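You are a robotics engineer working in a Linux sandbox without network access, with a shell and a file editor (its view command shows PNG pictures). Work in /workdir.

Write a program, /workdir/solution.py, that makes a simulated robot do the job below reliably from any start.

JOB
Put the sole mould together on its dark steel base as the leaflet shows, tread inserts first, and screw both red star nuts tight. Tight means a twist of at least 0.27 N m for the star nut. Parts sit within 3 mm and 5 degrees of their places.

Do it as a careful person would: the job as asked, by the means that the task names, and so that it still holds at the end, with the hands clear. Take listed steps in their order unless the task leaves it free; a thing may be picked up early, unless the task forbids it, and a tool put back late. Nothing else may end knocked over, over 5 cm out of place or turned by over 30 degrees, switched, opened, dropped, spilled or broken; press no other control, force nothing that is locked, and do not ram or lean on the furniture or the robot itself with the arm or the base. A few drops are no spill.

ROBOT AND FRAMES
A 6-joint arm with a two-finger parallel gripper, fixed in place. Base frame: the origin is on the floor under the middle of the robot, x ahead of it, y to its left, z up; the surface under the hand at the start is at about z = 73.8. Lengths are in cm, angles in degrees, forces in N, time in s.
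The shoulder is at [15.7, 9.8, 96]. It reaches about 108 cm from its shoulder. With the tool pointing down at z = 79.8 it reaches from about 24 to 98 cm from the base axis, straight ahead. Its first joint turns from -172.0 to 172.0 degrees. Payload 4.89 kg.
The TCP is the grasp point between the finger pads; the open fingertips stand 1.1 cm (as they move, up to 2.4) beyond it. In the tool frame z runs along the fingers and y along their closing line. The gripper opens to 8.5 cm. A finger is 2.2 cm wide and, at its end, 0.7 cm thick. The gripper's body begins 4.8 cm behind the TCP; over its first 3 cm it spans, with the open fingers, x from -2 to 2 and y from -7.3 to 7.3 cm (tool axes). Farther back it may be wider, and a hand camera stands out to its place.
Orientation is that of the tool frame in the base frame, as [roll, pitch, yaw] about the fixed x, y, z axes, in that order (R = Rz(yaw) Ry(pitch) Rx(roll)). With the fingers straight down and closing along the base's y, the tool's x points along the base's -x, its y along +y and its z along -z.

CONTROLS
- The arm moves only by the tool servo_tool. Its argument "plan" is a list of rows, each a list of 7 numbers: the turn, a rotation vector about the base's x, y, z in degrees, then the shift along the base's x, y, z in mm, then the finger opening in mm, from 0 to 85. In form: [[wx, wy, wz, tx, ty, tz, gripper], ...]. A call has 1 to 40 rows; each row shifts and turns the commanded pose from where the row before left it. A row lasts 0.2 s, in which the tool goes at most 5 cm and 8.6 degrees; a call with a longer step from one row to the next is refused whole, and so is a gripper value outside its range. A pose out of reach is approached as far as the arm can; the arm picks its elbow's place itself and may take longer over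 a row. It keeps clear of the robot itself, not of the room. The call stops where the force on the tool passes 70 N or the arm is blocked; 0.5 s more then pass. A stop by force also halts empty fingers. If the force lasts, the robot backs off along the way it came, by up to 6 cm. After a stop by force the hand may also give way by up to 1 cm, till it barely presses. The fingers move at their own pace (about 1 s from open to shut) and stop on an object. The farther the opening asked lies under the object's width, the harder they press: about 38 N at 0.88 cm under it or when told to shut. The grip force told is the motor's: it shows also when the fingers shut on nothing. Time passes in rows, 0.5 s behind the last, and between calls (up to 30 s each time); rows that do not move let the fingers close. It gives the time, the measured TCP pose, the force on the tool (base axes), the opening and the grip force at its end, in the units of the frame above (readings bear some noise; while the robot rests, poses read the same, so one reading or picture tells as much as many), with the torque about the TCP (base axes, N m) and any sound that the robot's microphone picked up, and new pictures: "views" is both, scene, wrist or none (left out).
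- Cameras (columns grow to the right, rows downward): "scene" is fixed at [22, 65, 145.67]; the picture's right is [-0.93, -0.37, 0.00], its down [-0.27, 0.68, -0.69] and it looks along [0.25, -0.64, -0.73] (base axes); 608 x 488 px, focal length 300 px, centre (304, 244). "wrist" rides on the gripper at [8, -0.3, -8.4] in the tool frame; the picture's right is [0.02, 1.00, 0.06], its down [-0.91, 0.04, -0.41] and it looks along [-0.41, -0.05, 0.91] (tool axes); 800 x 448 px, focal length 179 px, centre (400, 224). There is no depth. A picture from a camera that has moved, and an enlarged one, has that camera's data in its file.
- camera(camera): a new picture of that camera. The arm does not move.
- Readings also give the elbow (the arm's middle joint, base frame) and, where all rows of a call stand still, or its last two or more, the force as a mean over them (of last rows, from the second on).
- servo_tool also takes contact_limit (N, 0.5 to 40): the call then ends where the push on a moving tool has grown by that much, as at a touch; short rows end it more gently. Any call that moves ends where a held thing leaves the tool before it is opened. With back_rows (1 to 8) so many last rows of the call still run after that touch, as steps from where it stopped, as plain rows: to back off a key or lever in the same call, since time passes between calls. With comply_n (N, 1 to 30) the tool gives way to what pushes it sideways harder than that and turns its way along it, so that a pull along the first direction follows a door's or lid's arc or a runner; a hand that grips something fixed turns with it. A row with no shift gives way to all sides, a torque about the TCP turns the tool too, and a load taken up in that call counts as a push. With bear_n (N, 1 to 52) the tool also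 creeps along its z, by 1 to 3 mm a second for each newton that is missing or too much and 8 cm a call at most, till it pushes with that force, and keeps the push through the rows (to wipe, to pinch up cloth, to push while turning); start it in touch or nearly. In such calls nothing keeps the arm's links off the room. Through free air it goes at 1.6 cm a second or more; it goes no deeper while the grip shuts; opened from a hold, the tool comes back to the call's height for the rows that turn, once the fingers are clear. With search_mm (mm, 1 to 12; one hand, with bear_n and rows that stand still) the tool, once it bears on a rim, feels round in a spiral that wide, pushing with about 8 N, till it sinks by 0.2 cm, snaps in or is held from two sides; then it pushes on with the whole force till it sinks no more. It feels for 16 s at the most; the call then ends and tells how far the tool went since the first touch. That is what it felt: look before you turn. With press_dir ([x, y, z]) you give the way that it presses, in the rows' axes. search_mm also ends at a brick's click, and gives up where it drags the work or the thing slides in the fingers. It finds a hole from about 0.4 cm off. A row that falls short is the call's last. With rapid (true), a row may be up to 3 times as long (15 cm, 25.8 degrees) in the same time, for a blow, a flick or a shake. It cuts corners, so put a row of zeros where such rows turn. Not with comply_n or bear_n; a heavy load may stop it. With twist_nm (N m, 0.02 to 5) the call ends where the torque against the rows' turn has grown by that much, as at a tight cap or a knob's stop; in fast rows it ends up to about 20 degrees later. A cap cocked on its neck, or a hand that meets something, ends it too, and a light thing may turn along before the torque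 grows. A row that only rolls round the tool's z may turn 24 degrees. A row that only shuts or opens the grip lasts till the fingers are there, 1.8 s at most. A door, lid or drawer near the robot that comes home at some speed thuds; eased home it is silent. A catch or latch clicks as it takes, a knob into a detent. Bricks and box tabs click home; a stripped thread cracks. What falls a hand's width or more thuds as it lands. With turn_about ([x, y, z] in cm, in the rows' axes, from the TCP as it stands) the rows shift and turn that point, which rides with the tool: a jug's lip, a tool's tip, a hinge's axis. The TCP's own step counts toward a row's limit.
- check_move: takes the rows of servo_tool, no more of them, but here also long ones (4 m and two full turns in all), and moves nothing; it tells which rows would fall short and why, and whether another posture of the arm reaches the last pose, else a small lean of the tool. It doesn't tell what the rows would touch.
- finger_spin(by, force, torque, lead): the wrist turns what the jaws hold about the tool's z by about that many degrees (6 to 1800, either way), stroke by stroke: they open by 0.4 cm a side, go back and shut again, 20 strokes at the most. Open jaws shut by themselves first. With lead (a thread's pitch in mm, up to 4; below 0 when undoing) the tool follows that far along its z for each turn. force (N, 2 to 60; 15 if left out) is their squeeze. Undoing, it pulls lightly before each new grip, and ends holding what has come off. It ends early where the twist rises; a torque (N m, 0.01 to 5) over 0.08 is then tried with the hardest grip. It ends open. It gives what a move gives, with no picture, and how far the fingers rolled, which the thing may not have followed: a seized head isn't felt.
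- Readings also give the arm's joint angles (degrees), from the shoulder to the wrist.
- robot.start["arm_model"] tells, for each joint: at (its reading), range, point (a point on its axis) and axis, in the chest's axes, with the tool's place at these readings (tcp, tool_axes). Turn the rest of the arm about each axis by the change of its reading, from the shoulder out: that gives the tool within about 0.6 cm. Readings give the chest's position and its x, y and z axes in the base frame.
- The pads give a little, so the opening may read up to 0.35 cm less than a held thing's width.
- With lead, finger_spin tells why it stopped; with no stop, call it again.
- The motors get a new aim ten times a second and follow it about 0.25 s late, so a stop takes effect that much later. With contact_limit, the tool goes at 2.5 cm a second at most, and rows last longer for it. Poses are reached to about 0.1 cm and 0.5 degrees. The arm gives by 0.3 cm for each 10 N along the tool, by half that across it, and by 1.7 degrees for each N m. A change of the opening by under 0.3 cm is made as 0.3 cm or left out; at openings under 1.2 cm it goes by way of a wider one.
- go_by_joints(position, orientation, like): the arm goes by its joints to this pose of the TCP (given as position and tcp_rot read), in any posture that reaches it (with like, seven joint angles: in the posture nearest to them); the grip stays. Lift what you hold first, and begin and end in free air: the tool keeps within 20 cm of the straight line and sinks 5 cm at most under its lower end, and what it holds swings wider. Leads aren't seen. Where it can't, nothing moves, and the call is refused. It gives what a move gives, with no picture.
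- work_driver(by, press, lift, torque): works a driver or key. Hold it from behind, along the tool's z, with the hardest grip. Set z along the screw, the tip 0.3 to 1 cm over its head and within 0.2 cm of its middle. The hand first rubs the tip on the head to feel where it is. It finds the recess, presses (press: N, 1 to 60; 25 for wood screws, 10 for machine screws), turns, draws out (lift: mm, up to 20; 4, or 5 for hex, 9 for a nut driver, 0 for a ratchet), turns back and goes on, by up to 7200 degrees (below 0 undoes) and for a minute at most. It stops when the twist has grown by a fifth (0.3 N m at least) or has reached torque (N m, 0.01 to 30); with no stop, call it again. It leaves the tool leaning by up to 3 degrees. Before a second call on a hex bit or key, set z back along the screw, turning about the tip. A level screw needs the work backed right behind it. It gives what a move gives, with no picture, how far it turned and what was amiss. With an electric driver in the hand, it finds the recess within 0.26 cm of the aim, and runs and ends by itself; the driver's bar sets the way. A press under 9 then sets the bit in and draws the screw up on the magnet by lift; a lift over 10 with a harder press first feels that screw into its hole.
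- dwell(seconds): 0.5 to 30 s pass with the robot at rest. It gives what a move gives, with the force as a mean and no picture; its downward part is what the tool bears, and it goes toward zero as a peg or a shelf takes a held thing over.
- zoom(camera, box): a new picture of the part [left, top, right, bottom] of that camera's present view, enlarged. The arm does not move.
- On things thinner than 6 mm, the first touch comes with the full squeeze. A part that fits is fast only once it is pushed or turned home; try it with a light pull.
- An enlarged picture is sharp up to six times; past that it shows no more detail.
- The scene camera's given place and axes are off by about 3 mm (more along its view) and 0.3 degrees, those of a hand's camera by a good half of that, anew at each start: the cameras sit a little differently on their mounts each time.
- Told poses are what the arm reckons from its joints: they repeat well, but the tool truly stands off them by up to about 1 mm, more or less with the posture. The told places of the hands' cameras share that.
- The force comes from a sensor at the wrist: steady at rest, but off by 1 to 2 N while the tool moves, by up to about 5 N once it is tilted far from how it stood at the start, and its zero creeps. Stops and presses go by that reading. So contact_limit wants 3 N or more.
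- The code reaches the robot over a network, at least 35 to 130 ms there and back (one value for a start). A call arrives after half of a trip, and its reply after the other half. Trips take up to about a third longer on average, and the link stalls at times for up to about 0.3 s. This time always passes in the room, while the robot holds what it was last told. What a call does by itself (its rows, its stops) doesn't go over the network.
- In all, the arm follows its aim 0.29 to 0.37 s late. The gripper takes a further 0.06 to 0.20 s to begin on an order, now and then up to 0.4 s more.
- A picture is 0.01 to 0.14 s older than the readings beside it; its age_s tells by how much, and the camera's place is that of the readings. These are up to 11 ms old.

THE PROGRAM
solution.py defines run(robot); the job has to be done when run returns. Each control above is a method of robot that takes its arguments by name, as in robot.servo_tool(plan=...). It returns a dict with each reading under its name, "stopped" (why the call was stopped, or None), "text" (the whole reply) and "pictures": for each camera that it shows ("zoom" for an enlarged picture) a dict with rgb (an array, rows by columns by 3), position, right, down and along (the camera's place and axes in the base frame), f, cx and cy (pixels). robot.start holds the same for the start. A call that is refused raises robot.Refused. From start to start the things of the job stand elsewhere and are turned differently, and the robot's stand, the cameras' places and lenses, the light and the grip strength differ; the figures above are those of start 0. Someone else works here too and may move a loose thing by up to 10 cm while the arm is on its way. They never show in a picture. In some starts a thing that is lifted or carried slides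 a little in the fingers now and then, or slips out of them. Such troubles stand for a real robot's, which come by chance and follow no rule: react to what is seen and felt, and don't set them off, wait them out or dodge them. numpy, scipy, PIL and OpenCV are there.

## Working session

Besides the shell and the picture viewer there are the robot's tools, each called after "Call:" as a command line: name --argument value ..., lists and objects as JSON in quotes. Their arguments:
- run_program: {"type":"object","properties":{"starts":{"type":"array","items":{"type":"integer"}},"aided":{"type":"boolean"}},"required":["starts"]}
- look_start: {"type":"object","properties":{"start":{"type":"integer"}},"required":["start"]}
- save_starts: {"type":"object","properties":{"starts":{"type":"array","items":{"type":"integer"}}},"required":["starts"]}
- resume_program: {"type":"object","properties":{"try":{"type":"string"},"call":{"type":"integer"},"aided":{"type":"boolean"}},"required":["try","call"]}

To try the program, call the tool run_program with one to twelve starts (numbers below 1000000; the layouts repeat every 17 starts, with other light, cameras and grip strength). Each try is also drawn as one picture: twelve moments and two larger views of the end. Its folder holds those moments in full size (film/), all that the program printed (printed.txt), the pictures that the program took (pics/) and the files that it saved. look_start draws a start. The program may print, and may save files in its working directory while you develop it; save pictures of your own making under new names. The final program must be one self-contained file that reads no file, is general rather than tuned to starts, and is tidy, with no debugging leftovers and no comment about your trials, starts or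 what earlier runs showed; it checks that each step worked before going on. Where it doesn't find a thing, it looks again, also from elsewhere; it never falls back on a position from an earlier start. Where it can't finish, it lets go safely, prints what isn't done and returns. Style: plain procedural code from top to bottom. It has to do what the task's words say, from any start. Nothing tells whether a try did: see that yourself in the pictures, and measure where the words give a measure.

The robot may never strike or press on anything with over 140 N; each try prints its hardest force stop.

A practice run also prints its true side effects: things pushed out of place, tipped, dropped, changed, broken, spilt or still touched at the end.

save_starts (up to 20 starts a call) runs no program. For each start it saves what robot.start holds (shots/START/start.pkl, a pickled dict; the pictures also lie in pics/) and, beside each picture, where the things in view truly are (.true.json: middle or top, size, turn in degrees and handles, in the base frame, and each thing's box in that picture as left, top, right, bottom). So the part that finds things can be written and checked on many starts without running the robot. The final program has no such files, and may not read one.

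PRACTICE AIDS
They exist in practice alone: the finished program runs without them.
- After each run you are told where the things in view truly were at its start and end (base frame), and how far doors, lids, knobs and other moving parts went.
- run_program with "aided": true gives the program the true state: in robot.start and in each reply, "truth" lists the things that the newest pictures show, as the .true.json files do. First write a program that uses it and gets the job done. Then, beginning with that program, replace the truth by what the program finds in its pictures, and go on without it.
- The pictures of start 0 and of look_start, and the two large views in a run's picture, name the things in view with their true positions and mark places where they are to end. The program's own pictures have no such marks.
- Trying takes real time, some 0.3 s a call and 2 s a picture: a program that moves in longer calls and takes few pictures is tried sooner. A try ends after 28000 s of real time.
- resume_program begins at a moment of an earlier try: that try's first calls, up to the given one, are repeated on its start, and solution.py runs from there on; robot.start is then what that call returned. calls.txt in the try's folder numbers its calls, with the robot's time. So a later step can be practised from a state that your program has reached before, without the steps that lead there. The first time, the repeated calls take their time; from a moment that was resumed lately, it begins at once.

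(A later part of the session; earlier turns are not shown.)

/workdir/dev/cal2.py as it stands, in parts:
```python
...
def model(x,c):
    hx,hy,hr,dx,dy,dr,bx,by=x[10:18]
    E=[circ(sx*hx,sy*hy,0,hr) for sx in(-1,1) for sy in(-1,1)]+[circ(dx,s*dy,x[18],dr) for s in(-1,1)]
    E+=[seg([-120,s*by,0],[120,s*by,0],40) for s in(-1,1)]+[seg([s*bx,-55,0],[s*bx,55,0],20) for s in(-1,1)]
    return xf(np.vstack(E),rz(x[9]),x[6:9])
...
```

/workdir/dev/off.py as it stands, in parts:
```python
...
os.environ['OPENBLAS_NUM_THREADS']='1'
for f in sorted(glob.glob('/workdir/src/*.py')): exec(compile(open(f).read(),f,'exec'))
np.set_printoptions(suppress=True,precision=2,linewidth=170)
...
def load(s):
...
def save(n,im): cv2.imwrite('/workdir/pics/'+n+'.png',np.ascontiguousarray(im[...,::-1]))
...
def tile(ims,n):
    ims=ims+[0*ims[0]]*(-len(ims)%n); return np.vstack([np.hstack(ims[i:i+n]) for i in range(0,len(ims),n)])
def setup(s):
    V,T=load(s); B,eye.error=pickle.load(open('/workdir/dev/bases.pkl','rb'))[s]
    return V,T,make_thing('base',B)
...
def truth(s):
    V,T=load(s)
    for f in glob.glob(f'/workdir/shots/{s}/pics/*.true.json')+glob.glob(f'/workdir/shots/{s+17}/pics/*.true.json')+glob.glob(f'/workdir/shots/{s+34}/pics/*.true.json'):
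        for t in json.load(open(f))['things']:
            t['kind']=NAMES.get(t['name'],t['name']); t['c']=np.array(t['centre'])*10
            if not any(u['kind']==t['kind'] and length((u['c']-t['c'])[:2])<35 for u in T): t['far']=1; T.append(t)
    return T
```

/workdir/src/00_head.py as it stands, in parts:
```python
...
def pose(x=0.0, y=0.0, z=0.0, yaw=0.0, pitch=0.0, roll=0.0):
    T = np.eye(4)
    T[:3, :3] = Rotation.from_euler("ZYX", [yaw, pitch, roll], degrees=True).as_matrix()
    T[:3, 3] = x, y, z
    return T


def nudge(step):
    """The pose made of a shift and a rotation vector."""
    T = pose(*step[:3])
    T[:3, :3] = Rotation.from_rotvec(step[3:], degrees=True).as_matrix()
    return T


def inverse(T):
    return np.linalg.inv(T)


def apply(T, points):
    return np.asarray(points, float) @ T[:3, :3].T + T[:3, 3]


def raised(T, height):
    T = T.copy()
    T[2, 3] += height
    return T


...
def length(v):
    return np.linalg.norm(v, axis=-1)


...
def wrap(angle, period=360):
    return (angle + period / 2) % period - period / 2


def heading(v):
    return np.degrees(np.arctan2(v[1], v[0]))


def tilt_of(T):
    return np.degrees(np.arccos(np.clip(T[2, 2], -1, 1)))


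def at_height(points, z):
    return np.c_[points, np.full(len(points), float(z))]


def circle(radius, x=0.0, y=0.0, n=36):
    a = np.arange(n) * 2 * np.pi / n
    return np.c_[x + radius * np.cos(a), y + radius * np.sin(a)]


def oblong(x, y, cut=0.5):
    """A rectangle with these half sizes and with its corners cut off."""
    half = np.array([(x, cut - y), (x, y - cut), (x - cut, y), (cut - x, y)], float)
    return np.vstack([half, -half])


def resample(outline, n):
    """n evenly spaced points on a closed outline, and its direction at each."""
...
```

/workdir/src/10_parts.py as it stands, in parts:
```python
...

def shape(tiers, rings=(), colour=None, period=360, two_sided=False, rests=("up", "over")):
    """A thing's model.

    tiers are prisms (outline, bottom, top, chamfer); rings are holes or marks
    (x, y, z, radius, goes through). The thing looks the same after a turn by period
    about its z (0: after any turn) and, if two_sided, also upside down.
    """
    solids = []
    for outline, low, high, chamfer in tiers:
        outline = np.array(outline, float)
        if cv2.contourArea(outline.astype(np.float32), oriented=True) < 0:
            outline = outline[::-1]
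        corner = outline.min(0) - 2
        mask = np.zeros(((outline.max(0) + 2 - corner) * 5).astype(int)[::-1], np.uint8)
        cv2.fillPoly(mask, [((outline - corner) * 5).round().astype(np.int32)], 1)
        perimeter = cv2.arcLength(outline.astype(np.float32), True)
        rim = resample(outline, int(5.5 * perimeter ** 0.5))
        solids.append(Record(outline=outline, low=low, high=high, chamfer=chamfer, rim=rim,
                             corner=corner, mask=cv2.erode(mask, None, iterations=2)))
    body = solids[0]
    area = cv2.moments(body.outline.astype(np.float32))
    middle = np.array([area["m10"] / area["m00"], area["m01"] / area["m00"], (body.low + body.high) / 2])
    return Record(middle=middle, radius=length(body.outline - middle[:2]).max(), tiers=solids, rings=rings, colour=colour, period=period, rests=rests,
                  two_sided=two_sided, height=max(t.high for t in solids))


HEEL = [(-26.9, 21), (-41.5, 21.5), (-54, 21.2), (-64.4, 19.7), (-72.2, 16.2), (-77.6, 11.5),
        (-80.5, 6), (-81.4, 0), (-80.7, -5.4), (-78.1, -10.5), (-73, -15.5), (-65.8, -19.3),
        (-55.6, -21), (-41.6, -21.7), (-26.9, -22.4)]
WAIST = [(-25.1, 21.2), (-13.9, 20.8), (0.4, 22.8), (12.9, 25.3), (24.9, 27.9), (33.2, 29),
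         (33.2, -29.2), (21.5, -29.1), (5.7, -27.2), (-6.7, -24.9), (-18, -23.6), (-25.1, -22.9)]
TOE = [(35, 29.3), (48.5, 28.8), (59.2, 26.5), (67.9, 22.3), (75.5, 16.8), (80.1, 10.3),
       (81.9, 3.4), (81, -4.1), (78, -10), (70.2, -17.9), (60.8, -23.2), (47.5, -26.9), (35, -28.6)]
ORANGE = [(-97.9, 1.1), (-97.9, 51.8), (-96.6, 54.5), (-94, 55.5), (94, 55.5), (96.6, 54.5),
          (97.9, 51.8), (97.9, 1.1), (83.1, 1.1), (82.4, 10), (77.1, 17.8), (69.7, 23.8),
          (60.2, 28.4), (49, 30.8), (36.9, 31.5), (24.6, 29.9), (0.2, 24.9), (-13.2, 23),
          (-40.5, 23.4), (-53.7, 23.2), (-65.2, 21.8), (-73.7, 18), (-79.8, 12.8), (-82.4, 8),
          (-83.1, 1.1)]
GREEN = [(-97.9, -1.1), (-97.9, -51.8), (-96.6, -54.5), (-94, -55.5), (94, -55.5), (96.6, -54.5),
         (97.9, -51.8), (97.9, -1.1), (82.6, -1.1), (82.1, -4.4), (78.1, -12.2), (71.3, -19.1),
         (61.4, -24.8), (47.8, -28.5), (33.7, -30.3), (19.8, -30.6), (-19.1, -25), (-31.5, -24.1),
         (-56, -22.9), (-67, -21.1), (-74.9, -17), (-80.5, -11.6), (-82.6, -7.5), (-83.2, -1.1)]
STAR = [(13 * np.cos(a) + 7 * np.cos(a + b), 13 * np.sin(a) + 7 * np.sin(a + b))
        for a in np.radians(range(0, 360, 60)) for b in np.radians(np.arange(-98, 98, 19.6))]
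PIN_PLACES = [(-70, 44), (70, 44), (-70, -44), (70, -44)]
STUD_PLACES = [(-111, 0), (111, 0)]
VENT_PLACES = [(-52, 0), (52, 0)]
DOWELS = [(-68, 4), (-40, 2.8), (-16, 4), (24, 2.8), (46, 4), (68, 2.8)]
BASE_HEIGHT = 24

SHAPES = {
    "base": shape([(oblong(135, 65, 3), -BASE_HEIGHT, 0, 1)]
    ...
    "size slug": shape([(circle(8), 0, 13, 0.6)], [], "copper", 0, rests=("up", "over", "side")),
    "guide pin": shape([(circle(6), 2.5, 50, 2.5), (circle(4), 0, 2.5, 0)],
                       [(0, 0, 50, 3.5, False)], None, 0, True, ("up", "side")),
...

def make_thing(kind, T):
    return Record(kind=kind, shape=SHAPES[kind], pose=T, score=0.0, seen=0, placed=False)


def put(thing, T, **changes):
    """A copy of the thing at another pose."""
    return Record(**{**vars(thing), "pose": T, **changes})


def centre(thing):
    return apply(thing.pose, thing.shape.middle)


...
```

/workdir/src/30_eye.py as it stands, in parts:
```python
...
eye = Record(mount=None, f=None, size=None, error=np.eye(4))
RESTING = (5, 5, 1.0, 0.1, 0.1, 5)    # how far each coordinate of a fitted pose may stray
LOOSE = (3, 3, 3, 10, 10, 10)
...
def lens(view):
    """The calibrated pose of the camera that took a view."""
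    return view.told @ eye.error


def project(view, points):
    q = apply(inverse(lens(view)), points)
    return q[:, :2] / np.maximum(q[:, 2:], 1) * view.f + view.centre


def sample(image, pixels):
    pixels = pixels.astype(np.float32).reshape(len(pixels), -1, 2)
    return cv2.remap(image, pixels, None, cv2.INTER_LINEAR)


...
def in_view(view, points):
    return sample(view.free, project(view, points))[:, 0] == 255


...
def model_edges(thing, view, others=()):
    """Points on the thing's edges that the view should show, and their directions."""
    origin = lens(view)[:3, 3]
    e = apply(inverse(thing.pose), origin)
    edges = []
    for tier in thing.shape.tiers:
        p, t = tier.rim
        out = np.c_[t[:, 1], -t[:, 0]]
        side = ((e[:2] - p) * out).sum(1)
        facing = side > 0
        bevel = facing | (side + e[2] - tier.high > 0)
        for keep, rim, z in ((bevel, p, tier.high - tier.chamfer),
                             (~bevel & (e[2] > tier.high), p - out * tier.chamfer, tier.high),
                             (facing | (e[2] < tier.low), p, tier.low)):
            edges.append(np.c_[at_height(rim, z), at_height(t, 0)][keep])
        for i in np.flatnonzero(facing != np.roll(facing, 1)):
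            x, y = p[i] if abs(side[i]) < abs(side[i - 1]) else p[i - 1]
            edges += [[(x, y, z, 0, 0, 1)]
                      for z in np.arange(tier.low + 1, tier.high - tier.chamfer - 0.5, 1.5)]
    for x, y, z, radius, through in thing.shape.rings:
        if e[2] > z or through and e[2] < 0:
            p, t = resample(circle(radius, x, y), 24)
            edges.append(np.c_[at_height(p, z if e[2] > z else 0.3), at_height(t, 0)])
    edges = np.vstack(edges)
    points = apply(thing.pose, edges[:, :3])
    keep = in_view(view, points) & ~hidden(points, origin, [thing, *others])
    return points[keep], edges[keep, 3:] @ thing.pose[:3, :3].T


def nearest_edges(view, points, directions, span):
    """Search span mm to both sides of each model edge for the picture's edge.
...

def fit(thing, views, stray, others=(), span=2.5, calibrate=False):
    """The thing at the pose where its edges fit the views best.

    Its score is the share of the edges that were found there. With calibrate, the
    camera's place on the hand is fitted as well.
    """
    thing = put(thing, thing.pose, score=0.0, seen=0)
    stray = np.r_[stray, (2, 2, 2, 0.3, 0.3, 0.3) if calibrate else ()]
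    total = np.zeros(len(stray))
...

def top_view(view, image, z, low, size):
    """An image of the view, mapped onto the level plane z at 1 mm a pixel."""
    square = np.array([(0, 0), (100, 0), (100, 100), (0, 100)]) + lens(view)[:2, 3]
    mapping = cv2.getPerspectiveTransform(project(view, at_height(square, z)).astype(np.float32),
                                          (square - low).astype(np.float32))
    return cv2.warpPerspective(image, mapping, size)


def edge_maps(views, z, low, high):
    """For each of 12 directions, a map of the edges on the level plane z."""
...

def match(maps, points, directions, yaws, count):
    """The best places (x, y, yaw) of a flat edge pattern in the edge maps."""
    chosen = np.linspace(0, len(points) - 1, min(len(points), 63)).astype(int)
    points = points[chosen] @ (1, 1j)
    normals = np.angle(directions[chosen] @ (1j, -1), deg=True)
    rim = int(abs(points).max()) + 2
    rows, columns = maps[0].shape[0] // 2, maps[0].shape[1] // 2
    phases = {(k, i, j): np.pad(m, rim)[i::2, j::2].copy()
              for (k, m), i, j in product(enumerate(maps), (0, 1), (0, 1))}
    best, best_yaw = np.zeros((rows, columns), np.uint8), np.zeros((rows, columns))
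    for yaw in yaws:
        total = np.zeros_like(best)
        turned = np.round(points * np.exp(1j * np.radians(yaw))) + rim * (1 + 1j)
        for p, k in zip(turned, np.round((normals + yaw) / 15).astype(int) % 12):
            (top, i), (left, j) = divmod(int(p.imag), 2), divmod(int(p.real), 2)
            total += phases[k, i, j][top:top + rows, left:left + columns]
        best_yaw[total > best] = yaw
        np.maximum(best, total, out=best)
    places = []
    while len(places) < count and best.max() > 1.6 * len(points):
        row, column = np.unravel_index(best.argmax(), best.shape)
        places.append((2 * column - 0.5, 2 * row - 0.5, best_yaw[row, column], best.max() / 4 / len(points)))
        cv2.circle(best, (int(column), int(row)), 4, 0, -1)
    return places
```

```bash
cd /workdir && python - <<'E'
p='src/10_parts.py'; s=open(p).read()
a=s.index('def shape('); b=s.index('HEEL = ')
s=s[:a]+'''def shape(tiers, rings=(), colour="any", count=1, period=360, rests=(0,)):
    """A thing's model.

    tiers are prisms (outline, bottom, top, chamfer), the widest first; rings are holes
    or marks (x, y, z, radius, goes through). The thing looks the same after a turn by
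    period about its z (0: after any turn). rests are the pitches at which it can lie.
    """
    solids = []
    for outline, low, high, chamfer in tiers:
        outline = np.array(outline, float)
        if cv2.contourArea(outline.astype(np.float32), oriented=True) < 0:
            outline = outline[::-1]
        corner = outline.min(0) - 2
        mask = np.zeros(((outline.max(0) + 2 - corner) * 5).astype(int)[::-1], np.uint8)
        cv2.fillPoly(mask, [((outline - corner) * 5).round().astype(np.int32)], 1)
        perimeter = cv2.arcLength(outline.astype(np.float32), True)
        rim, along = resample(outline, int(5.5 * perimeter ** 0.5))
        solids.append(Record(outline=outline, low=low, high=high, chamfer=chamfer, rim=rim,
                             along=along, corner=corner, mask=cv2.erode(mask, None, iterations=2),
                             points=np.vstack([at_height(rim, low), at_height(rim, high)])))
    body = solids[0]
    area = cv2.moments(body.outline.astype(np.float32))
    middle = np.array([area["m10"], area["m01"]]) / area["m00"]
    return Record(tiers=solids, body=body, rings=rings, colour=colour, count=count, period=period,
                  rests=rests, middle=np.r_[middle, (body.low + body.high) / 2],
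                  radius=length(body.outline - middle).max(),
                  points=np.vstack([tier.points for tier in solids]))


'''+s[b:]
s=s.replace("range(0, 360, 60))","range(30, 360, 60))")
a=s.index('SHAPES = {'); b=s.index('def make_thing')
s=s[:a]+'''# Hue, its tolerance, and the least and greatest saturation.
COLOURS = {"red": (0, 17, 0.35, 1), "copper": (21, 15, 0.35, 1), "brass": (46, 22, 0.25, 1),
           "blue": (220, 25, 0.3, 1), "steel": (0, 180, 0, 0.3), "any": (0, 180, 0, 1)}

SHAPES = {
    "base": shape([(oblong(135, 65, 3), -BASE_HEIGHT, 0, 1)]
                  + [(circle(r, x, n=12), 0, 7, 1.2) for x, r in DOWELS]
                  + [(circle(5, *p, n=18), 0, 40, 1) for p in STUD_PLACES]
                  + [(oblong(12, 12) + (x, 0), -BASE_HEIGHT, -18, 2) for x in (-146, 146)],
                  [(*p, -1, 6.3, False) for p in PIN_PLACES]
                  + [(112, y, 0.2, 6, False) for y in (-44, 44)]),
    "leaflet": shape([(oblong(210, 150) + (0, 150), -3, 0, 0)]),
    "top plate": shape([(oblong(127.2, 56, 39), 0, 8, 0.5), (oblong(31.5, 14, 3), 8, 24, 0.8)],
                       [(*p, 7.6, 6.9, True) for p in PIN_PLACES]
                       + [(*p, 7.6, 6.2, True) for p in STUD_PLACES]
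                       + [(*p, 7.6, 3.5, True) for p in VENT_PLACES]
                       + [(0, 0, 23.4, 6.4, False)], "steel", period=180),
    "rack": shape([(oblong(100, 18, 2), 0, 26, 0.8)],
                  [(25, 0, 25.5, 3.8, False), (75, 0, 25.5, 6.8, False)], count=2),
    "orange wall": shape([(ORANGE, 0, 14, 0.5)],
                         [(-70, 44, 13.7, 7, True), (70, 44, 13.7, 7, True),
                          (88, 44, 14.1, 6, False)], "steel"),
    "green wall": shape([(GREEN, 0, 14, 0.5)],
                        [(-70, -44, 13.7, 7, True), (70, -44, 13.7, 7, True),
                         (88, -44, 14.1, 6, False)], "steel"),
    "heel insert": shape([(HEEL, 0, 8.7, 0.4)], [(-68, 0, 8.4, 4.7, True), (-40, 0, 8.4, 3.5, True)],
                         "brass", rests=(0, 90, 180)),
    "waist insert": shape([(WAIST, 0, 9, 0.4)],
                          [(-16, 0, 8.7, 4.7, True), (4, 0, 8.7, 8.7, True), (24, 0, 8.7, 3.5, True)],
                          "brass", rests=(0, 90, 180)),
    "toe insert": shape([(TOE, 0, 8.7, 0.4)], [(46, 0, 8.4, 4.7, True), (68, 0, 8.4, 3.5, True)],
                        "brass", rests=(0, -90, 180)),
    "star nut": shape([(STAR, 9, 21, 1), (circle(9), 0, 9, 0)], [(0, 0, 20.5, 5.9, False)],
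                      "red", count=2, period=60, rests=(0, 90, 180)),
    "collar": shape([(circle(14), 0, 9, 0.2)], [(0, 0, 8.8, 5.7, True)], "steel", count=2, period=0),
    "sprue bush": shape([(circle(12), 22, 32, 1), (circle(6), 0, 22, 0)], [(0, 0, 32, 3.5, False)],
                        "brass", period=0, rests=(0, 75, 180)),
    "size slug": shape([(circle(8), 0, 13, 0.6)], [], "copper", period=0, rests=(0, 90)),
    "vent pin": shape([(circle(7), 8, 20, 1.2), (circle(3, n=18), 0, 8, 0)], [],
                      "blue", count=2, period=0, rests=(0, 90, 180)),
    "guide pin": shape([(circle(6), 2.5, 50, 2.5), (circle(4), 0, 2.5, 0)], [(0, 0, 50, 3.5, False)],
                       count=4, period=0, rests=(0, 90)),
}


'''+s[b:]
open(p,'w').write(s)
p='src/30_eye.py'; s=open(p).read()
s=s.replace("p, t = tier.rim\n","p, t = tier.rim, tier.along\n")
a=s.index('def fit('); b=s.index('def top_view')
s=s[:a]+'''def fit(thing, views, stray, others=(), span=2.5, frame=np.eye(4), calibrate=False):
    """The thing at the pose where its edges fit the views best.

    stray tells how far it may shift along and turn about the frame's axes. Its score is
    the share of its edges that were found. With calibrate, the camera's place on the
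    hand is fitted as well.
    """
    thing = put(thing, thing.pose)
    stray = np.r_[stray, (2, 2, 2, 0.3, 0.3, 0.3) if calibrate else ()]
    total = np.zeros(len(stray))
    distances = [length(lens(view)[:3, 3] - centre(thing)) for view in views]
    for reach in np.r_[span, np.geomspace(span, 0.6, 5)]:
        pivot = frame.copy()
        pivot[:3, 3] = centre(thing)
        table = []
        for view, distance in zip(views, distances):
            points, directions = model_edges(thing, view, others)
            if len(points) >= 12:
                offsets, ways, found = nearest_edges(view, points, directions, reach)
                table.append(np.c_[offsets, found * (min(distances) / distance) ** 2,
                                   leverage(pivot, points, ways), -leverage(lens(view), points, ways)])
        if not table:
            return put(thing, thing.pose, score=0.0)
        table = np.vstack(table)
        offsets, trust, rows = table[:, 0], table[:, 1], table[:, 2:2 + len(stray)]
        step = np.zeros(len(stray))
        for softness in (0.7, 0.4, 0.25, 0.25):
            weight = trust / (1 + ((offsets - rows @ step) / (softness * reach)) ** 2)
            step = np.linalg.solve(rows.T * weight @ rows + np.diag(stray ** -2.0),
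                                   rows.T @ (weight * offsets) - total * stray ** -2.0)
        total += step
        thing.pose = pivot @ nudge(step[:6]) @ inverse(pivot) @ thing.pose
        if calibrate:
            eye.error = eye.error @ nudge(step[6:])
        thing.score = np.mean((trust > 0) & (abs(offsets - rows @ step) < 0.5))
    return thing


'''+s[b:]
s=s.replace('''def fit(''','''def leverage(frame, points, ways):
    """How far each point goes along its way for small shifts and turns of a frame."""
    ways = ways @ frame[:3, :3]
    return np.c_[ways, np.radians(np.cross(apply(inverse(frame), points), ways))]


def fit(''')
s=s.replace("def match(maps, points, directions, yaws, count):\n    \"\"\"The best places (x, y, yaw)","def match(maps, points, directions, yaws, least):\n    \"\"\"The places (x, y, yaw, share of edges found)").replace("while len(places) < count and best.max() > 1.6 * len(points):","while len(places) < 150 and best.max() > 4 * least * len(points):")
s=s.replace('''        places.append((2 * column - 0.5, 2 * row - 0.5, best_yaw[row, column], best.max() / 4 / len(points)))''','''        share = best[row, column] / 4 / len(points)
        places.append((2 * column - 0.5, 2 * row - 0.5, best_yaw[row, column], share))''')
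open(p,'w').write(s.rstrip()+'\n\n')
E
sed -i 's/score=0.0, seen=0, placed=False/score=0.0, placed=False/' src/10_parts.py
cat > src/40_find.py <<'E'

# ---------------------------------------------------------------- finding things

bench = Record(level=None, base=None, leaflet=None, things=[])
BENCH_LOW, BENCH_HIGH = np.array([200, -760]), np.array([1120, 760])
MAP_CORNER, MAP_SIZE = np.array([-200, -1000]), np.array([1500, 2000])
LOOSE_KINDS = [kind for kind in SHAPES if kind not in ("base", "leaflet")]
SURE = 0.42    # the least score of a thing that counts as seen


def relief(things):
    """A map of heights, 1 mm a cell, of the base, the leaflet and these things."""
    slabs = []
    for thing in [bench.base, *things]:
        for tier in thing.shape.tiers:
            points = apply(thing.pose, tier.points)
            outline = apply(thing.pose, at_height(tier.outline, tier.high))[:, :2]
            if abs(thing.pose[2, 2]) < 0.99:
                outline = cv2.convexHull(points[:, :2].astype(np.float32))[:, 0]
            slabs.append((points[:, 2].max(), outline))
    for y in range(10, 301, 10):
        strip = apply(bench.leaflet.pose, at_height(oblong(212, 30) + (0, y + 15), 0))
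        slabs.append((apply(bench.leaflet.pose, [0, y, 0])[2], strip[:, :2]))
    heights = np.full(MAP_SIZE[::-1], bench.level, np.float32)
    for top, outline in sorted(slabs, key=lambda slab: slab[0]):
        cv2.fillPoly(heights, [((outline - MAP_CORNER) * 8).astype(np.int32)], float(top), shift=3)
    return heights


def ground_at(heights, points):
    cells = np.clip(points[:, :2] - MAP_CORNER + 0.5, 0, MAP_SIZE - 1).astype(int)
    return heights[cells[:, 1], cells[:, 0]]


def floor_of(thing):
    """How high above the table the thing's lowest point is."""
    return apply(thing.pose, thing.shape.points)[:, 2].min() - bench.level


def lying(kind, rest):
    """The pose of a thing that lies at this pitch on the level 0, centred on the origin."""
    T = pose(pitch=rest) @ pose(*-SHAPES[kind].middle)
    return raised(T, -apply(T, SHAPES[kind].points)[:, 2].min())


def pattern(kind, rest):
    """The height, points and directions of the edges that a lying thing shows from above."""
    form, T = SHAPES[kind], lying(kind, rest)
    if rest % 180:
        level = apply(T, form.middle)[2]
        outlines = [cv2.convexHull(apply(T, tier.points)[:, :2].astype(np.float32))[:, 0]
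                    for tier in form.tiers]
    else:
        face = form.body.low if rest else form.body.high
        level = apply(T, [0, 0, face])[2]
        outlines = [form.body.outline] + [circle(r, x, y) for x, y, z, r, through in form.rings
                                          if through or abs(z - face) < 1.5]
        outlines = [apply(T, at_height(outline, face))[:, :2] for outline in outlines]
    weights = np.sqrt([length(np.ptp(outline, axis=0)) for outline in outlines])
    edges = [resample(outline, int(n)) for outline, n in zip(outlines, 63 * weights / weights.sum())]
    return level, np.vstack([p for p, _ in edges]), np.vstack([t for _, t in edges])


def face_points(thing):
    """Points on the upper face of the thing's body, a little way in from its rim."""
    body = thing.shape.body
    height = (body.low + body.high + thing.pose[2, 2] * (body.high - body.low)) / 2
    return apply(thing.pose, at_height(body.rim + 3 * body.along[:, ::-1] * (-1, 1), height))


def best_views(views, thing, least=0.3):
    """The one or two views that show the thing best."""
    points = face_points(thing)
    shown = [(in_view(view, points).mean(), view) for view in views]
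    shown.sort(key=lambda s: length(lens(s[1])[:3, 3] - points[0]) / (s[0] + 0.01))
    return [view for share, view in shown if share >= least][:2]


def has_colour(thing, view):
    points = face_points(thing)
    points = points[in_view(view, points)]
    if not len(points):
        return False
    rgb = np.median(sample(view.rgb, project(view, points)), 0)
    hue, saturation, _ = cv2.cvtColor(rgb[None].astype(np.float32), cv2.COLOR_RGB2HSV)[0, 0]
    wanted, tolerance, least, most = COLOURS[thing.shape.colour]
    return abs(wrap(hue - wanted)) <= tolerance and least <= saturation <= most


def refit(thing, views):
    """The loose thing, fitted anew to the views; its score is 0 if its colour is wrong."""
    flat = abs(floor_of(thing)) < 2.5 or thing.kind == "guide pin"
    thing = fit(thing, views, RESTING if flat else LOOSE)
    if not any(has_colour(thing, view) for view in views):
        thing.score = 0.0
    return thing


def candidates(kind, views, low, high, floors, maps):
    """What looks like this kind of thing between the corners low and high, the best first."""
    form = SHAPES[kind]
    guesses = []
    if kind == "guide pin":
        guesses = [(1, rack.pose @ pose(x, 0, 4)) for rack in things_of("rack") for x in (-75, -25)]
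    ground = relief([t for t in bench.things if t.score >= SURE and t.shape.radius > form.radius])
    for rest, floor in product(form.rests[kind == "guide pin":], floors):
        level, points, directions = pattern(kind, rest)
        level = 2 * round((level + floor) / 2)
        if level not in maps:
            maps[level] = edge_maps(views, bench.level + level, low, high)
        yaws = np.arange(0, 360 if rest % 180 else form.period or 1, min(10, 90 / length(points).max()))
        for x, y, yaw, share in match(maps[level], points, directions, yaws, 0.65):
            guess = make_thing(kind, pose(*low + (x, y), bench.level + floor, yaw) @ lying(kind, rest))
            if abs(np.percentile(ground_at(ground, face_points(guess)), 75) - bench.level - floor) < 8.5:
                guesses.append((share, guess.pose))
    found = []
    for share, T in sorted(guesses, key=lambda guess: -guess[0]):
        thing = make_thing(kind, T)
        best = best_views(views, thing)
        if len(found) < 8 + 4 * form.count and any(has_colour(thing, view) for view in best):
            found.append((share, refit(thing, best)))
    found.sort(key=lambda f: -f[0] - f[1].score)
    return [thing for share, thing in found if thing.score >= SURE and share + thing.score > 1.38]


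def things_of(kind):
    return [thing for thing in bench.things if thing.kind == kind and thing.score >= SURE]


def review(views, low, high):
    """Check the known things against new views, and search these for the missing ones."""
    for thing in bench.things:
        best = best_views(views, thing, 0.8)
        if best and not thing.placed:
            again = refit(thing, best)
            thing.score = again.score
            thing.pose = again.pose if again.score >= SURE else thing.pose
    maps = {}
    for floors, kind in product(([0], [12, 24, 36, 46]), LOOSE_KINDS):
        count = SHAPES[kind].count
        if len(things_of(kind)) == count:
            continue
        for new in candidates(kind, views, low, high, floors, maps):
            gaps = [length((centre(new) - centre(t))[:2]) for t in bench.things
                    if t.score >= SURE and t.shape.radius < 1.5 * new.shape.radius]
            if len(things_of(kind)) < count and min(gaps, default=np.inf) > min(25, new.shape.radius + 5):
                lost = [t for t in bench.things if t.kind == kind and t.score < SURE]
                if lost:
                    old = min(lost, key=lambda t: length(centre(t) - centre(new)))
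                    old.pose, old.score = new.pose, new.score
                else:
                    bench.things.append(new)


def find_leaflet(views):
    """The leaflet, found by its lower edge behind the base."""
    low = bench.base.pose[:2, 3] + (90, -400)
    maps = edge_maps(views, bench.level + 5, low, low + (300, 800))
    line = np.c_[np.linspace(-208, 208, 63), np.zeros(63)]
    guesses = []
    for x, y, yaw, _ in match(maps, line, np.tile((1, 0), (63, 1)), np.arange(-110, -70, 0.3), 0.6)[:80]:
        guess = make_thing("leaflet", pose(*low + (x, y), bench.level + 5, yaw, roll=60))
        guesses.append(fit(guess, views, (9, 9, 0.01, 0.01, 0.01, 5), span=8))
    return max(guesses, key=lambda guess: guess.score, default=None)


def mask_leaflet(view):
    board = apply(bench.leaflet.pose, at_height(resample(oblong(213, 153) + (0, 150), 400)[0], 0))
    board = board[apply(inverse(lens(view)), board)[:, 2] > 10]
    if len(board) > 2:
        cv2.fillConvexPoly(view.free, cv2.convexHull(project(view, board).astype(np.int32)), 0)
    return view

E
cat > dev/t4.py <<'E'
from off import *
R={}; TT=pickle.load(open('/workdir/dev/truth.pkl','rb'))
for s in map(int,sys.argv[2:]):
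    V,T,b=setup(s); bench.base=b; bench.level=b.pose[2,3]-24; W=V['survey']; t0=time.time(); bench.things=[]
    bench.leaflet=l=find_leaflet(W[4:8])
    print(s,'leaflet',round(l.score,2),(l.pose@pose(roll=-60)@pose(0,96.5))[:2,3],round(heading(l.pose[:,0]),1),round(time.time()-t0,1),end=' ')
    for v in W: mask_leaflet(v)
    review(W,BENCH_LOW,BENCH_HIGH)
    print('  time',round(time.time()-t0,1),len(bench.things),'missing',[k for k in LOOSE_KINDS if len(things_of(k))<SHAPES[k].count])
    for t in TT[s]:
        c=[(length(apply(x.pose,(x.shape.points.min(0)+x.shape.points.max(0))/2)-t['c']),x) for x in bench.things if x.kind==t['kind']]
        if c:
            d,x=min(c,key=lambda a:a[0])
            if d>2 or abs(tilt_of(x.pose)-t['tilt'])>5: print('    ',t['kind'],t['c'],t['tilt'],'d',round(d,1),'tilt',round(tilt_of(x.pose)),'score',round(x.score,2),centre(x),t.get('far'))
    R[s]=[(t.kind,t.pose,t.score) for t in bench.things],l.pose
pickle.dump(R,open('/workdir/dev/world%s.pkl'%sys.argv[1],'wb'))
E
(python dev/t4.py a 0 1 2 3 4 5 6 7 8 > /tmp/a.txt &  python dev/t4.py b 9 10 11 12 13 14 15 16 > /tmp/b.txt; wait; cat /tmp/a.txt /tmp/b.txt)
```

```text
0 leaflet 0.83 [908.79 -12.86] -98.0 1.6   time 15.4 18 missing ['guide pin']
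     guide pin [ 812. -300.  767.] 0 d 593.3 tilt 0 score 0.72 [821.21 293.17 767.12] None
     guide pin [ 807. -349.  767.] 0 d 642.3 tilt 0 score 0.72 [821.21 293.17 767.12] None
1 leaflet 0.83 [876.12 -82.51] -91.1 1.5   time 14.8 18 missing ['guide pin']
     guide pin [ 781. -339.  767.] 0 d 592.0 tilt 0 score 0.76 [706.71 248.29 768.68] None
     guide pin [ 784. -389.  767.] 0 d 642.0 tilt 0 score 0.76 [706.71 248.29 768.68] None
2 leaflet 0.82 [ 939.93 -240.18] -90.8 1.3   time 14.7 19 missing ['guide pin']
     sprue bush [580. 312. 760.] 0 d 2.2 tilt 0 score 0.55 [578.31 310.68 770.97] None
     guide pin [ 735. -407.  773.] 0 d 32.0 tilt 90 score 0.63 [ 740.12 -385.87  749.75] None
     guide pin [ 734. -457.  773.] 0 d 75.2 tilt 90 score 0.63 [ 740.12 -385.87  749.75] None
3 leaflet 0.82 [870.4   12.37] -94.3 1.4   time 14.9 20 missing []
     guide pin [ 756. -315.  777.] 0 d 153.0 tilt 90 score 0.59 [ 756.47 -466.72  778.59] None
     guide pin [ 755. -365.  777.] 0 d 103.0 tilt 90 score 0.59 [ 756.47 -466.72  778.59] None
     vent pin [ 663. -477.  755.] 90 d 6.3 tilt 0 score 0.57 [ 660.54 -481.51  762.66] None
4 leaflet 0.92 [ 913.89 -161.11] -96.8 1.4   time 18.2 18 missing ['guide pin']
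     guide pin [ 761. -387.  770.] 0 d 591.9 tilt 0 score 0.72 [780.61 204.51 771.05] None
     guide pin [ 756. -436.  770.] 0 d 641.0 tilt 0 score 0.72 [780.61 204.51 771.05] None
5 leaflet 0.95 [1049.47  -24.3 ] -87.9 1.5   time 15.7 19 missing ['guide pin']
     guide pin [ 839. -306.  760.] 0 d 591.5 tilt 0 score 0.74 [812.77 284.86 760.9 ] None
     guide pin [ 837. -356.  760.] 0 d 641.3 tilt 0 score 0.74 [812.77 284.86 760.9 ] None
6 leaflet 0.83 [1041.06  107.45] -86.7 1.5   time 24.0 17 missing ['rack', 'star nut', 'guide pin']
     heel insert [568. 396. 754.] 0 d 2.4 tilt 0 score 0.61 [567.25 395.38 755.36] None
     orange wall [670. 443. 757.] 0 d 2.2 tilt 0 score 0.47 [674.67 447.85 756.98] None
     guide pin [757. 474. 779.] 0 d 25.9 tilt 90 score 0.57 [745.7  476.25 755.98] None
     guide pin [760. 424. 779.] 0 d 60.0 tilt 90 score 0.57 [745.7  476.25 755.98] None
     sprue bush [576. 255. 766.] 0 d 2.0 tilt 0 score 0.54 [577.94 255.47 776.61] None
     guide pin [ 838. -163.  779.] 0 d 313.4 tilt 90 score 0.68 [884.89 144.75 755.88] None
     guide pin [ 841. -212.  779.] 0 d 361.4 tilt 90 score 0.68 [884.89 144.75 755.88] None
     star nut [390. 178. 760.] 0 d 2.2 tilt 0 score 0.52 [392.14 178.06 764.72] 1
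7 leaflet 0.97 [ 927.69 -144.97] -88.5 1.4   time 16.8 19 missing ['guide pin']
     vent pin [658. 241. 759.] 0 d 6.3 tilt 179 score 0.57 [657.88 240.21 761.24] None
     guide pin [ 809. -375.  772.] 0 d 592.1 tilt 0 score 0.92 [751.69 214.28 772.74] None
     guide pin [ 810. -425.  772.] 0 d 642.0 tilt 0 score 0.92 [751.69 214.28 772.74] None
8 leaflet 0.93 [872.98  65.  ] -88.8 1.5   time 16.9 17 missing ['rack', 'guide pin']
     size slug [ 864. -259.  745.] 0 d 4.3 tilt 0 score 0.52 [ 860.21 -257.17  744.26] None
     guide pin [ 764. -184.  767.] 0 d 591.9 tilt 0 score 0.66 [687.18 402.87 768.55] None
     guide pin [ 767. -234.  767.] 0 d 641.9 tilt 0 score 0.66 [687.18 402.87 768.55] None
9 leaflet 0.96 [ 857.98 -104.82] -90.6 1.4   time 12.5 20 missing []
     guide pin [ 733. -317.  766.] 0 d 561.1 tilt 90 score 0.63 [979.63 185.2  742.57] None
     guide pin [ 732. -367.  766.] 0 d 606.8 tilt 90 score 0.63 [979.63 185.2  742.57] None
     star nut [819. 290. 748.] 0 d 2.2 tilt 0 score 0.78 [818.85 291.98 751.56] 1
10 leaflet 0.84 [1074.93   68.85] -87.2 1.4   time 15.4 19 missing ['guide pin']
     guide pin [ 869. -193.  759.] 0 d 370.8 tilt 90 score 0.63 [884.57 178.08 736.48] None
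     guide pin [ 871. -243.  759.] 0 d 420.6 tilt 90 score 0.63 [884.57 178.08 736.48] None
11 leaflet 0.9 [833.76 121.85] -85.5 1.5   time 14.9 18 missing ['guide pin']
     guide pin [ 773. -127.  769.] 0 d 592.2 tilt 0 score 0.79 [655.09 453.34 770.85] None
     guide pin [ 779. -176.  769.] 0 d 641.4 tilt 0 score 0.79 [655.09 453.34 770.85] None
12 leaflet 0.9 [959.69 -92.8 ] -97.3 1.6   time 14.8 18 missing ['guide pin']
     guide pin [ 830. -348.  759.] 0 d 591.0 tilt 0 score 0.76 [844.49 242.77 761.54] None
     guide pin [ 825. -398.  759.] 0 d 641.1 tilt 0 score 0.76 [844.49 242.77 761.54] None
13 leaflet 0.82 [896.76 -58.09] -87.1 1.5   time 14.5 18 missing ['guide pin']
     guide pin [ 790. -309.  760.] 0 d 592.3 tilt 0 score 0.54 [710.09 277.87 761.61] None
     guide pin [ 793. -359.  760.] 0 d 642.3 tilt 0 score 0.54 [710.09 277.87 761.61] None
14 leaflet 0.78 [1000.05   25.2 ] -86.8 1.6   time 13.2 20 missing []
     toe insert [649. 421. 743.] 0 d 2.2 tilt 0 score 0.84 [646.73 417.78 744.75] None
     green wall [419.  32. 746.] 0 d 2.1 tilt 0 score 0.66 [413.77  26.81 747.68] None
     orange wall [ 727. -432.  746.] 0 d 2.6 tilt 0 score 0.48 [ 735.46 -430.86  747.95] None
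     top plate [ 455. -207.  751.] 0 d 2.0 tilt 0 score 0.77 [ 455.37 -205.45  741.75] None
     guide pin [732. 402. 768.] 0 d 2.1 tilt 0 score 0.68 [730.95 402.79 770.9 ] None
     guide pin [734. 352. 768.] 0 d 2.4 tilt 0 score 0.76 [732.91 352.69 771.25] None
     vent pin [493.  85. 749.] 180 d 1.6 tilt 0 score 0.81 [491.87  84.93 754.11] None
     sprue bush [639. 365. 755.] 0 d 2.2 tilt 0 score 0.88 [637.82 365.61 767.76] None
     collar [646. 216. 743.] 0 d 2.8 tilt 0 score 0.8 [645.27 216.87 745.56] None
     guide pin [ 807. -235.  768.] 0 d 75.0 tilt 90 score 0.77 [ 832.25 -166.57  746.09] None
     guide pin [ 809. -285.  768.] 0 d 121.5 tilt 90 score 0.77 [ 832.25 -166.57  746.09] None
     collar [694. 102. 743.] 0 d 2.6 tilt 0 score 0.72 [692.99 102.12 745.35] None
     star nut [757. 149. 749.] 0 d 2.1 tilt 0 score 0.65 [756.53 149.57 755.5 ] 1
15 leaflet 0.87 [937.91 -97.72] -90.0 1.5   time 18.5 17 missing ['vent pin', 'guide pin']
     toe insert [686. 361. 748.] 0 d 2.5 tilt 0 score 0.75 [689.58 362.27 745.5 ] None
     waist insert [794. 451. 748.] 0 d 2.8 tilt 0 score 0.82 [793.6  452.76 745.32] None
     green wall [752. 159. 750.] 0 d 2.0 tilt 0 score 0.71 [743.26 155.94 750.6 ] None
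     vent pin [629. 174. 750.] 90 d 436.9 tilt 0 score 0.82 [ 627.43 -262.91  757.07] None
     guide pin [ 848. -333.  772.] 0 d 591.4 tilt 0 score 0.76 [827.5  257.98 773.71] None
     guide pin [ 846. -383.  772.] 0 d 641.3 tilt 0 score 0.76 [827.5  257.98 773.71] None
     vent pin [705. 182. 750.] 90 d 451.6 tilt 0 score 0.82 [ 627.43 -262.91  757.07] 1
16 leaflet 0.94 [911.42 -37.1 ] -91.7 1.6   time 17.0 19 missing ['rack']
     guide pin [709. 350. 763.] 0 d 2.5 tilt 0 score 0.72 [711.33 350.24 764.99] None
     guide pin [708. 300. 763.] 0 d 2.5 tilt 0 score 0.78 [710.37 300.31 765.02] None
     guide pin [ 750. -291.  763.] 0 d 153.1 tilt 90 score 0.6 [ 736.25 -440.43  739.73] None
     guide pin [ 749. -340.  763.] 0 d 105.1 tilt 90 score 0.6 [ 736.25 -440.43  739.73] None
     star nut [816. 417. 745.] 0 d 2.4 tilt 0 score 0.48 [818.3  416.27 749.49] None
     size slug [737. 225. 741.] 0 d 3.6 tilt 0 score 0.46 [739.79 227.24 740.29] None
```

```bash
cd /workdir && cat > dev/t6.py <<'E'
from off import *
TT=pickle.load(open('/workdir/dev/truth.pkl','rb'))
ims=[]
for s in (0,3,8,12):
    V,T,b=setup(s); W=V['survey']; z=b.pose[2,3]+2
    P=sorted([t['c'] for t in TT[s] if t['kind']=='guide pin'],key=lambda c:c[1])
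    for p in (P[1],P[2]):
        low=p[:2]-(60,200)
        v=max(W,key=lambda v:in_view(v,np.array([[p[0],p[1]+d,z] for d in range(-120,120,10)])).mean())
        im=top_view(v,v.rgb,z,low,(120,400)); ims.append(cv2.resize(im.transpose(1,0,2),None,fx=2,fy=2))
save('a',tile(ims,2))
E
python dev/t6.py
```

```text
(no output)
```

View /workdir/pics/a.png

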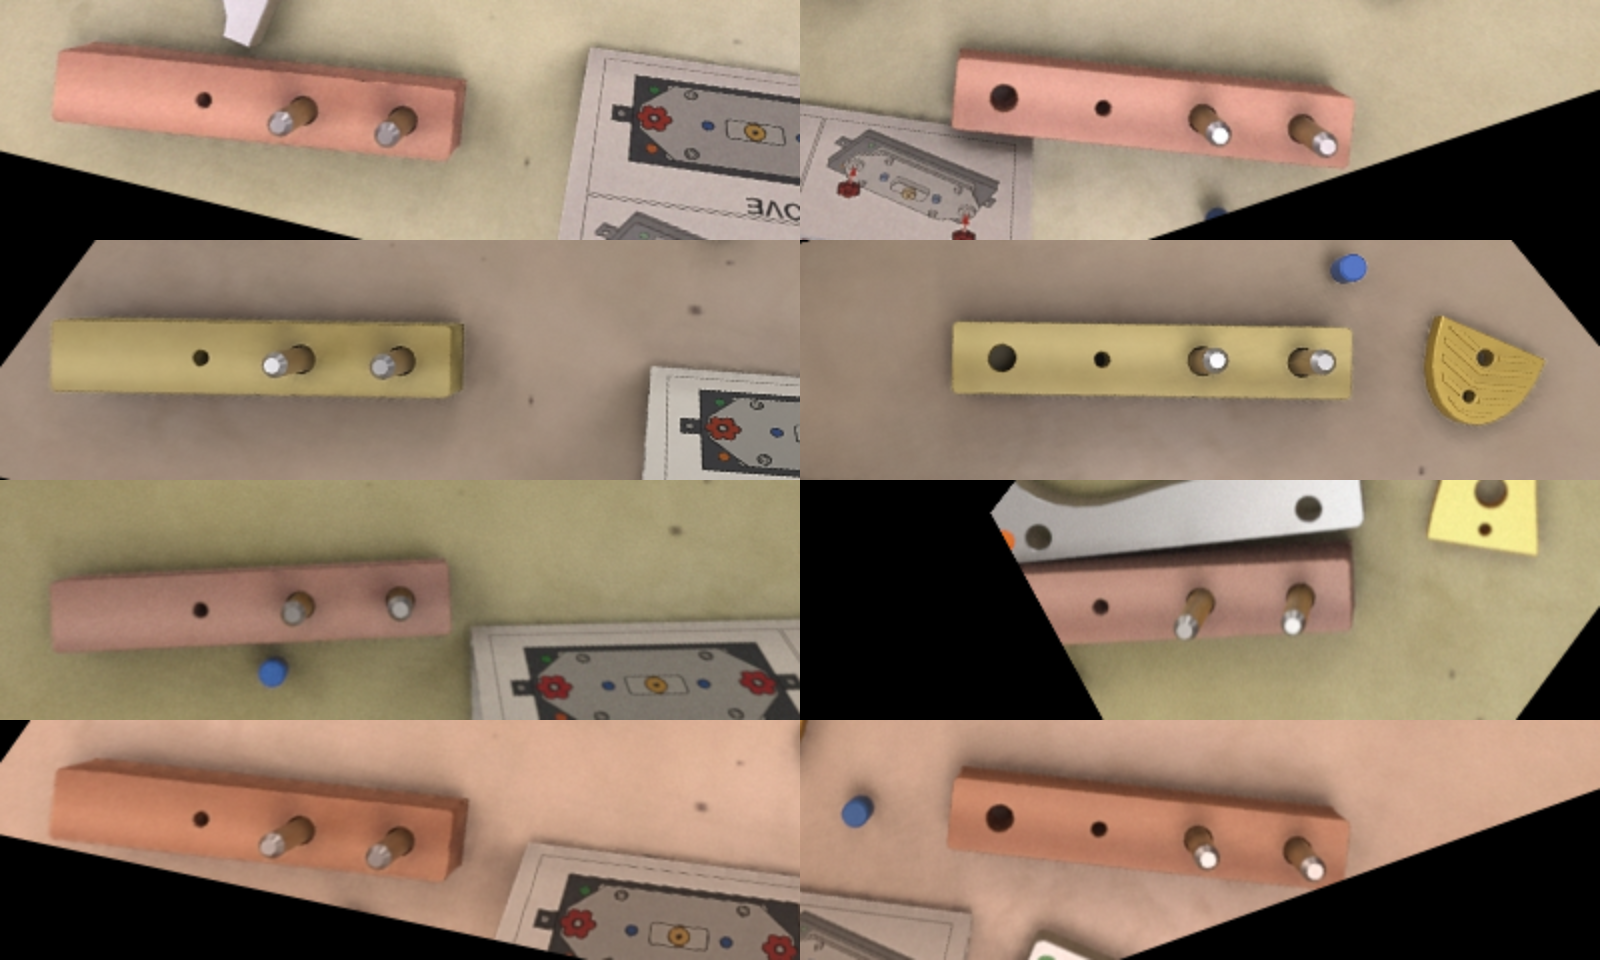

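```bash
cd /workdir && cat > dev/ed.py <<'E'
import glob
def rep(a,b,n=1):
    hits=[f for f in sorted(glob.glob('/workdir/src/*.py')) if a in open(f).read()]
    assert len(hits)>=1,('not found',a)
    assert n==0 or sum(open(f).read().count(a) for f in hits)==n,('count',a)
    for f in hits:
        s=open(f).read(); open(f,'w').write(s.replace(a,b))
def fn(name,text):
    import re
    for f in sorted(glob.glob('/workdir/src/*.py')):
        s=open(f).read(); m=re.search(r'^def %s\(.*?(?=^\S|\Z)'%name,s,re.S|re.M)
        if m:
            tail='\n\n' if m.end()==len(s) else '\n\n\n'
            open(f,'w').write(s[:m.start()]+(text.strip('\n')+tail if text else '')+s[m.end():]); return
    raise Exception('no '+name)
E
cd dev && python - <<'E'
from ed import *
rep('''    "rack": shape([(oblong(100, 18, 2), 0, 26, 0.8)],
                  [(25, 0, 25.5, 3.8, False), (75, 0, 25.5, 6.8, False)], count=2),''','''    "rack": shape([(oblong(100, 18, 2), 0, 26, 0.8)], [(25, 0, 25.5, 3.8, False)], count=2),''')
rep('''        guesses = [(1, rack.pose @ pose(x, 0, 4)) for rack in things_of("rack") for x in (-75, -25)]''','''        guesses = [(1, rack.pose @ pose(x, 0, 4)) for rack in things_of("rack") for x in RACK_SLOTS]''')
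rep('BASE_HEIGHT = 24','RACK_SLOTS = (-75, -25, 25, 75)\nBASE_HEIGHT = 24')
rep("key=lambda guess: guess.score, default=None","key=lambda guess: guess.score - guess.pose[0, 3] / 300, default=None")
E
cd ..; sed -i "s/find_leaflet(W\[4:8\])/find_leaflet(W[4:8]+V['cal'][:2])/; s/d>2 or/d>3 or/" dev/t4.py
(python dev/t4.py a 0 1 2 3 4 5 6 7 8 > /tmp/a.txt &  python dev/t4.py b 9 10 11 12 13 14 15 16 > /tmp/b.txt; wait; cat /tmp/a.txt /tmp/b.txt)
```

```text
0 leaflet 0.81 [903.55 -12.09] -98.1 2.2   time 14.0 20 missing []
1 leaflet 0.75 [878.24 -92.34] -91.1 2.2   time 14.2 20 missing []
2 leaflet 0.83 [ 865.55 -192.9 ] -90.7 2.1   time 13.2 20 missing []
3 leaflet 0.91 [873.12  12.48] -94.3 2.1   time 13.4 20 missing []
     vent pin [ 663. -477.  755.] 90 d 6.3 tilt 0 score 0.57 [ 660.54 -481.51  762.66] None
4 leaflet 0.82 [ 895.3  -266.95] -96.8 2.0   time 23.4 18 missing ['rack', 'guide pin']
     guide pin [ 761. -387.  770.] 0 d 152.8 tilt 90 score 0.72 [ 731.19 -533.78  746.53] None
     guide pin [ 756. -436.  770.] 0 d 104.8 tilt 90 score 0.72 [ 731.19 -533.78  746.53] None
5 leaflet 0.86 [954.75 -34.79] -88.0 2.1   time 13.8 20 missing []
6 leaflet 0.77 [953.3   91.06] -86.7 2.1   time 19.8 19 missing ['star nut']
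7 leaflet 0.98 [ 927.67 -144.94] -88.5 2.1   time 17.7 20 missing []
     vent pin [658. 241. 759.] 0 d 6.3 tilt 179 score 0.57 [657.88 240.21 761.24] None
8 leaflet 0.95 [872.7   65.02] -88.8 2.1   time 12.1 20 missing []
     size slug [ 864. -259.  745.] 0 d 4.3 tilt 0 score 0.52 [ 860.21 -257.17  744.26] None
9 leaflet 0.96 [ 857.98 -104.79] -90.6 2.1   time 13.8 20 missing []
10 leaflet 0.89 [974.9   57.53] -87.1 2.1   time 15.1 20 missing []
11 leaflet 0.82 [834.08 121.98] -85.5 2.3   time 13.9 20 missing []
12 leaflet 0.86 [959.61 -92.75] -97.3 2.1   time 13.8 20 missing []
13 leaflet 0.86 [896.7  -57.81] -87.0 2.2   time 13.5 20 missing []
14 leaflet 0.64 [920.67 -94.88] -87.4 2.3   time 18.5 19 missing ['rack']
     vent pin [493.  85. 749.] 180 d 1.6 tilt 0 score 0.81 [491.87  84.93 754.11] None
     guide pin [ 807. -235.  768.] 0 d 414.1 tilt 90 score 0.68 [926.32 162.18 746.11] None
     guide pin [ 809. -285.  768.] 0 d 461.6 tilt 90 score 0.68 [926.32 162.18 746.11] None
15 leaflet 0.87 [933.1 -86.9] -90.1 2.3   time 19.5 19 missing ['vent pin']
     vent pin [629. 174. 750.] 90 d 436.9 tilt 0 score 0.82 [ 627.43 -262.91  757.07] None
     vent pin [705. 182. 750.] 90 d 451.6 tilt 0 score 0.82 [ 627.43 -262.91  757.07] 1
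16 leaflet 0.8 [843.95 -23.83] -91.5 2.4   time 18.7 19 missing ['rack']
     guide pin [ 750. -291.  763.] 0 d 153.1 tilt 90 score 0.6 [ 736.25 -440.43  739.73] None
     guide pin [ 749. -340.  763.] 0 d 105.1 tilt 90 score 0.6 [ 736.25 -440.43  739.73] None
     size slug [737. 225. 741.] 0 d 3.6 tilt 0 score 0.46 [739.79 227.24 740.29] None
```

```bash
cd /workdir/dev && python - <<'E'
from ed import *
fn('find_leaflet','''
def find_leaflet(views):
    """The leaflet: its lower edge behind the base is found first, then its sides."""
    low = bench.base.pose[:2, 3] + (110, -122)
    maps = edge_maps(views, bench.level + 5, low, low + (150, 244))
    line = np.c_[np.linspace(-120, 120, 63), np.zeros(63)]
    edges = match(maps, line, np.tile((1, 0), (63, 1)), np.arange(-110, -70, 0.3), 0.6)[:3]
    guesses = [pose(*low + (x, y), bench.level + 5, yaw, roll=60) @ pose(along)
               for x, y, yaw, _ in edges for along in range(-140, 141, 7)]
    fits = [fit(make_thing("leaflet", T), views, (9, 9, 0.01, 0.01, 0.01, 5), span=5) for T in guesses]
    return max(fits, key=lambda leaflet: leaflet.score, default=None)
''')
E
cd ..; sed -i "s/find_leaflet(W\[4:8\]+V\['cal'\]\[:2\])/find_leaflet(W[4:8])/" dev/t4.py
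(python dev/t4.py a 0 1 2 3 4 5 6 7 8 > /tmp/a.txt &  python dev/t4.py b 9 10 11 12 13 14 15 16 > /tmp/b.txt; wait; cat /tmp/a.txt /tmp/b.txt)
cat > dev/t6.py <<'E'
from off import *
TT=pickle.load(open('/workdir/dev/truth.pkl','rb'))
ims=[]
print([(t['c']) for t in TT[6] if t['kind']=='star nut'])
for s,p in ((16,(750,-360,750)),(15,(629,174,750)),(15,(705,182,750)),(3,(663,-477,755)),(7,(658,241,759)),(14,(493,85,749))):
    V,T,b=setup(s); W=V['survey']; p=np.array([p],float)
    vs=[v for v in W if in_view(v,p)[0]]
    for v in (vs*2)[:2]:
        u=project(v,p)[0]; n=400 if s==16 else 100
        ims.append(cv2.resize(cv2.getRectSubPix(v.rgb,(n,n),tuple(u)),(400,400),interpolation=cv2.INTER_CUBIC))
save('a',tile(ims,4))
E
python dev/t6.py
```

```text
0 leaflet 0.79 [903.35 -12.01] -98.0 2.1   time 14.2 20 missing []
1 leaflet 0.84 [876.11 -82.51] -91.1 2.1   time 14.0 20 missing []
2 leaflet 0.9 [ 870.87 -196.92] -90.8 1.9   time 12.8 20 missing []
3 leaflet 0.85 [870.38  12.35] -94.3 2.0   time 13.4 20 missing []
     vent pin [ 663. -477.  755.] 90 d 6.3 tilt 0 score 0.57 [ 660.54 -481.51  762.66] None
4 leaflet 0.92 [ 913.89 -161.11] -96.8 2.1   time 18.2 20 missing []
5 leaflet 0.9 [951.5 -26. ] -88.0 2.4   time 14.3 20 missing []
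6 leaflet 0.8 [951.83  90.6 ] -86.8 2.2   time 19.8 19 missing ['star nut']
7 leaflet 0.97 [ 927.69 -144.97] -88.5 2.2   time 18.2 20 missing []
     vent pin [658. 241. 759.] 0 d 6.3 tilt 179 score 0.57 [657.88 240.21 761.24] None
8 leaflet 0.93 [872.99  65.  ] -88.8 2.2   time 12.8 20 missing []
     size slug [ 864. -259.  745.] 0 d 4.3 tilt 0 score 0.52 [ 860.21 -257.17  744.26] None
9 leaflet 0.96 [ 857.97 -104.81] -90.6 2.0   time 13.9 20 missing []
10 leaflet 0.81 [971.65  56.84] -87.1 2.1   time 14.0 20 missing []
11 leaflet 0.9 [833.76 121.85] -85.5 2.1   time 13.3 20 missing []
12 leaflet 0.82 [964.6 -94.8] -97.4 2.1   time 13.7 20 missing []
13 leaflet 0.8 [903.04 -67.3 ] -87.0 2.2   time 14.5 20 missing []
14 leaflet 0.77 [920.15  15.77] -87.7 2.5   time 14.7 20 missing []
     vent pin [493.  85. 749.] 180 d 1.6 tilt 0 score 0.81 [491.87  84.93 754.11] None
15 leaflet 0.88 [937.9  -88.28] -90.1 2.4   time 19.7 19 missing ['vent pin']
     vent pin [629. 174. 750.] 90 d 436.9 tilt 0 score 0.82 [ 627.43 -262.91  757.07] None
     vent pin [705. 182. 750.] 90 d 451.6 tilt 0 score 0.82 [ 627.43 -262.91  757.07] 1
16 leaflet 0.94 [911.78 -24.86] -91.7 2.3   time 19.0 19 missing ['rack']
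     guide pin [ 750. -291.  763.] 0 d 153.1 tilt 90 score 0.6 [ 736.25 -440.43  739.73] None
     guide pin [ 749. -340.  763.] 0 d 105.1 tilt 90 score 0.6 [ 736.25 -440.43  739.73] None
     size slug [737. 225. 741.] 0 d 3.6 tilt 0 score 0.46 [739.79 227.24 740.29] None
[array([390., 178., 760.])]
```

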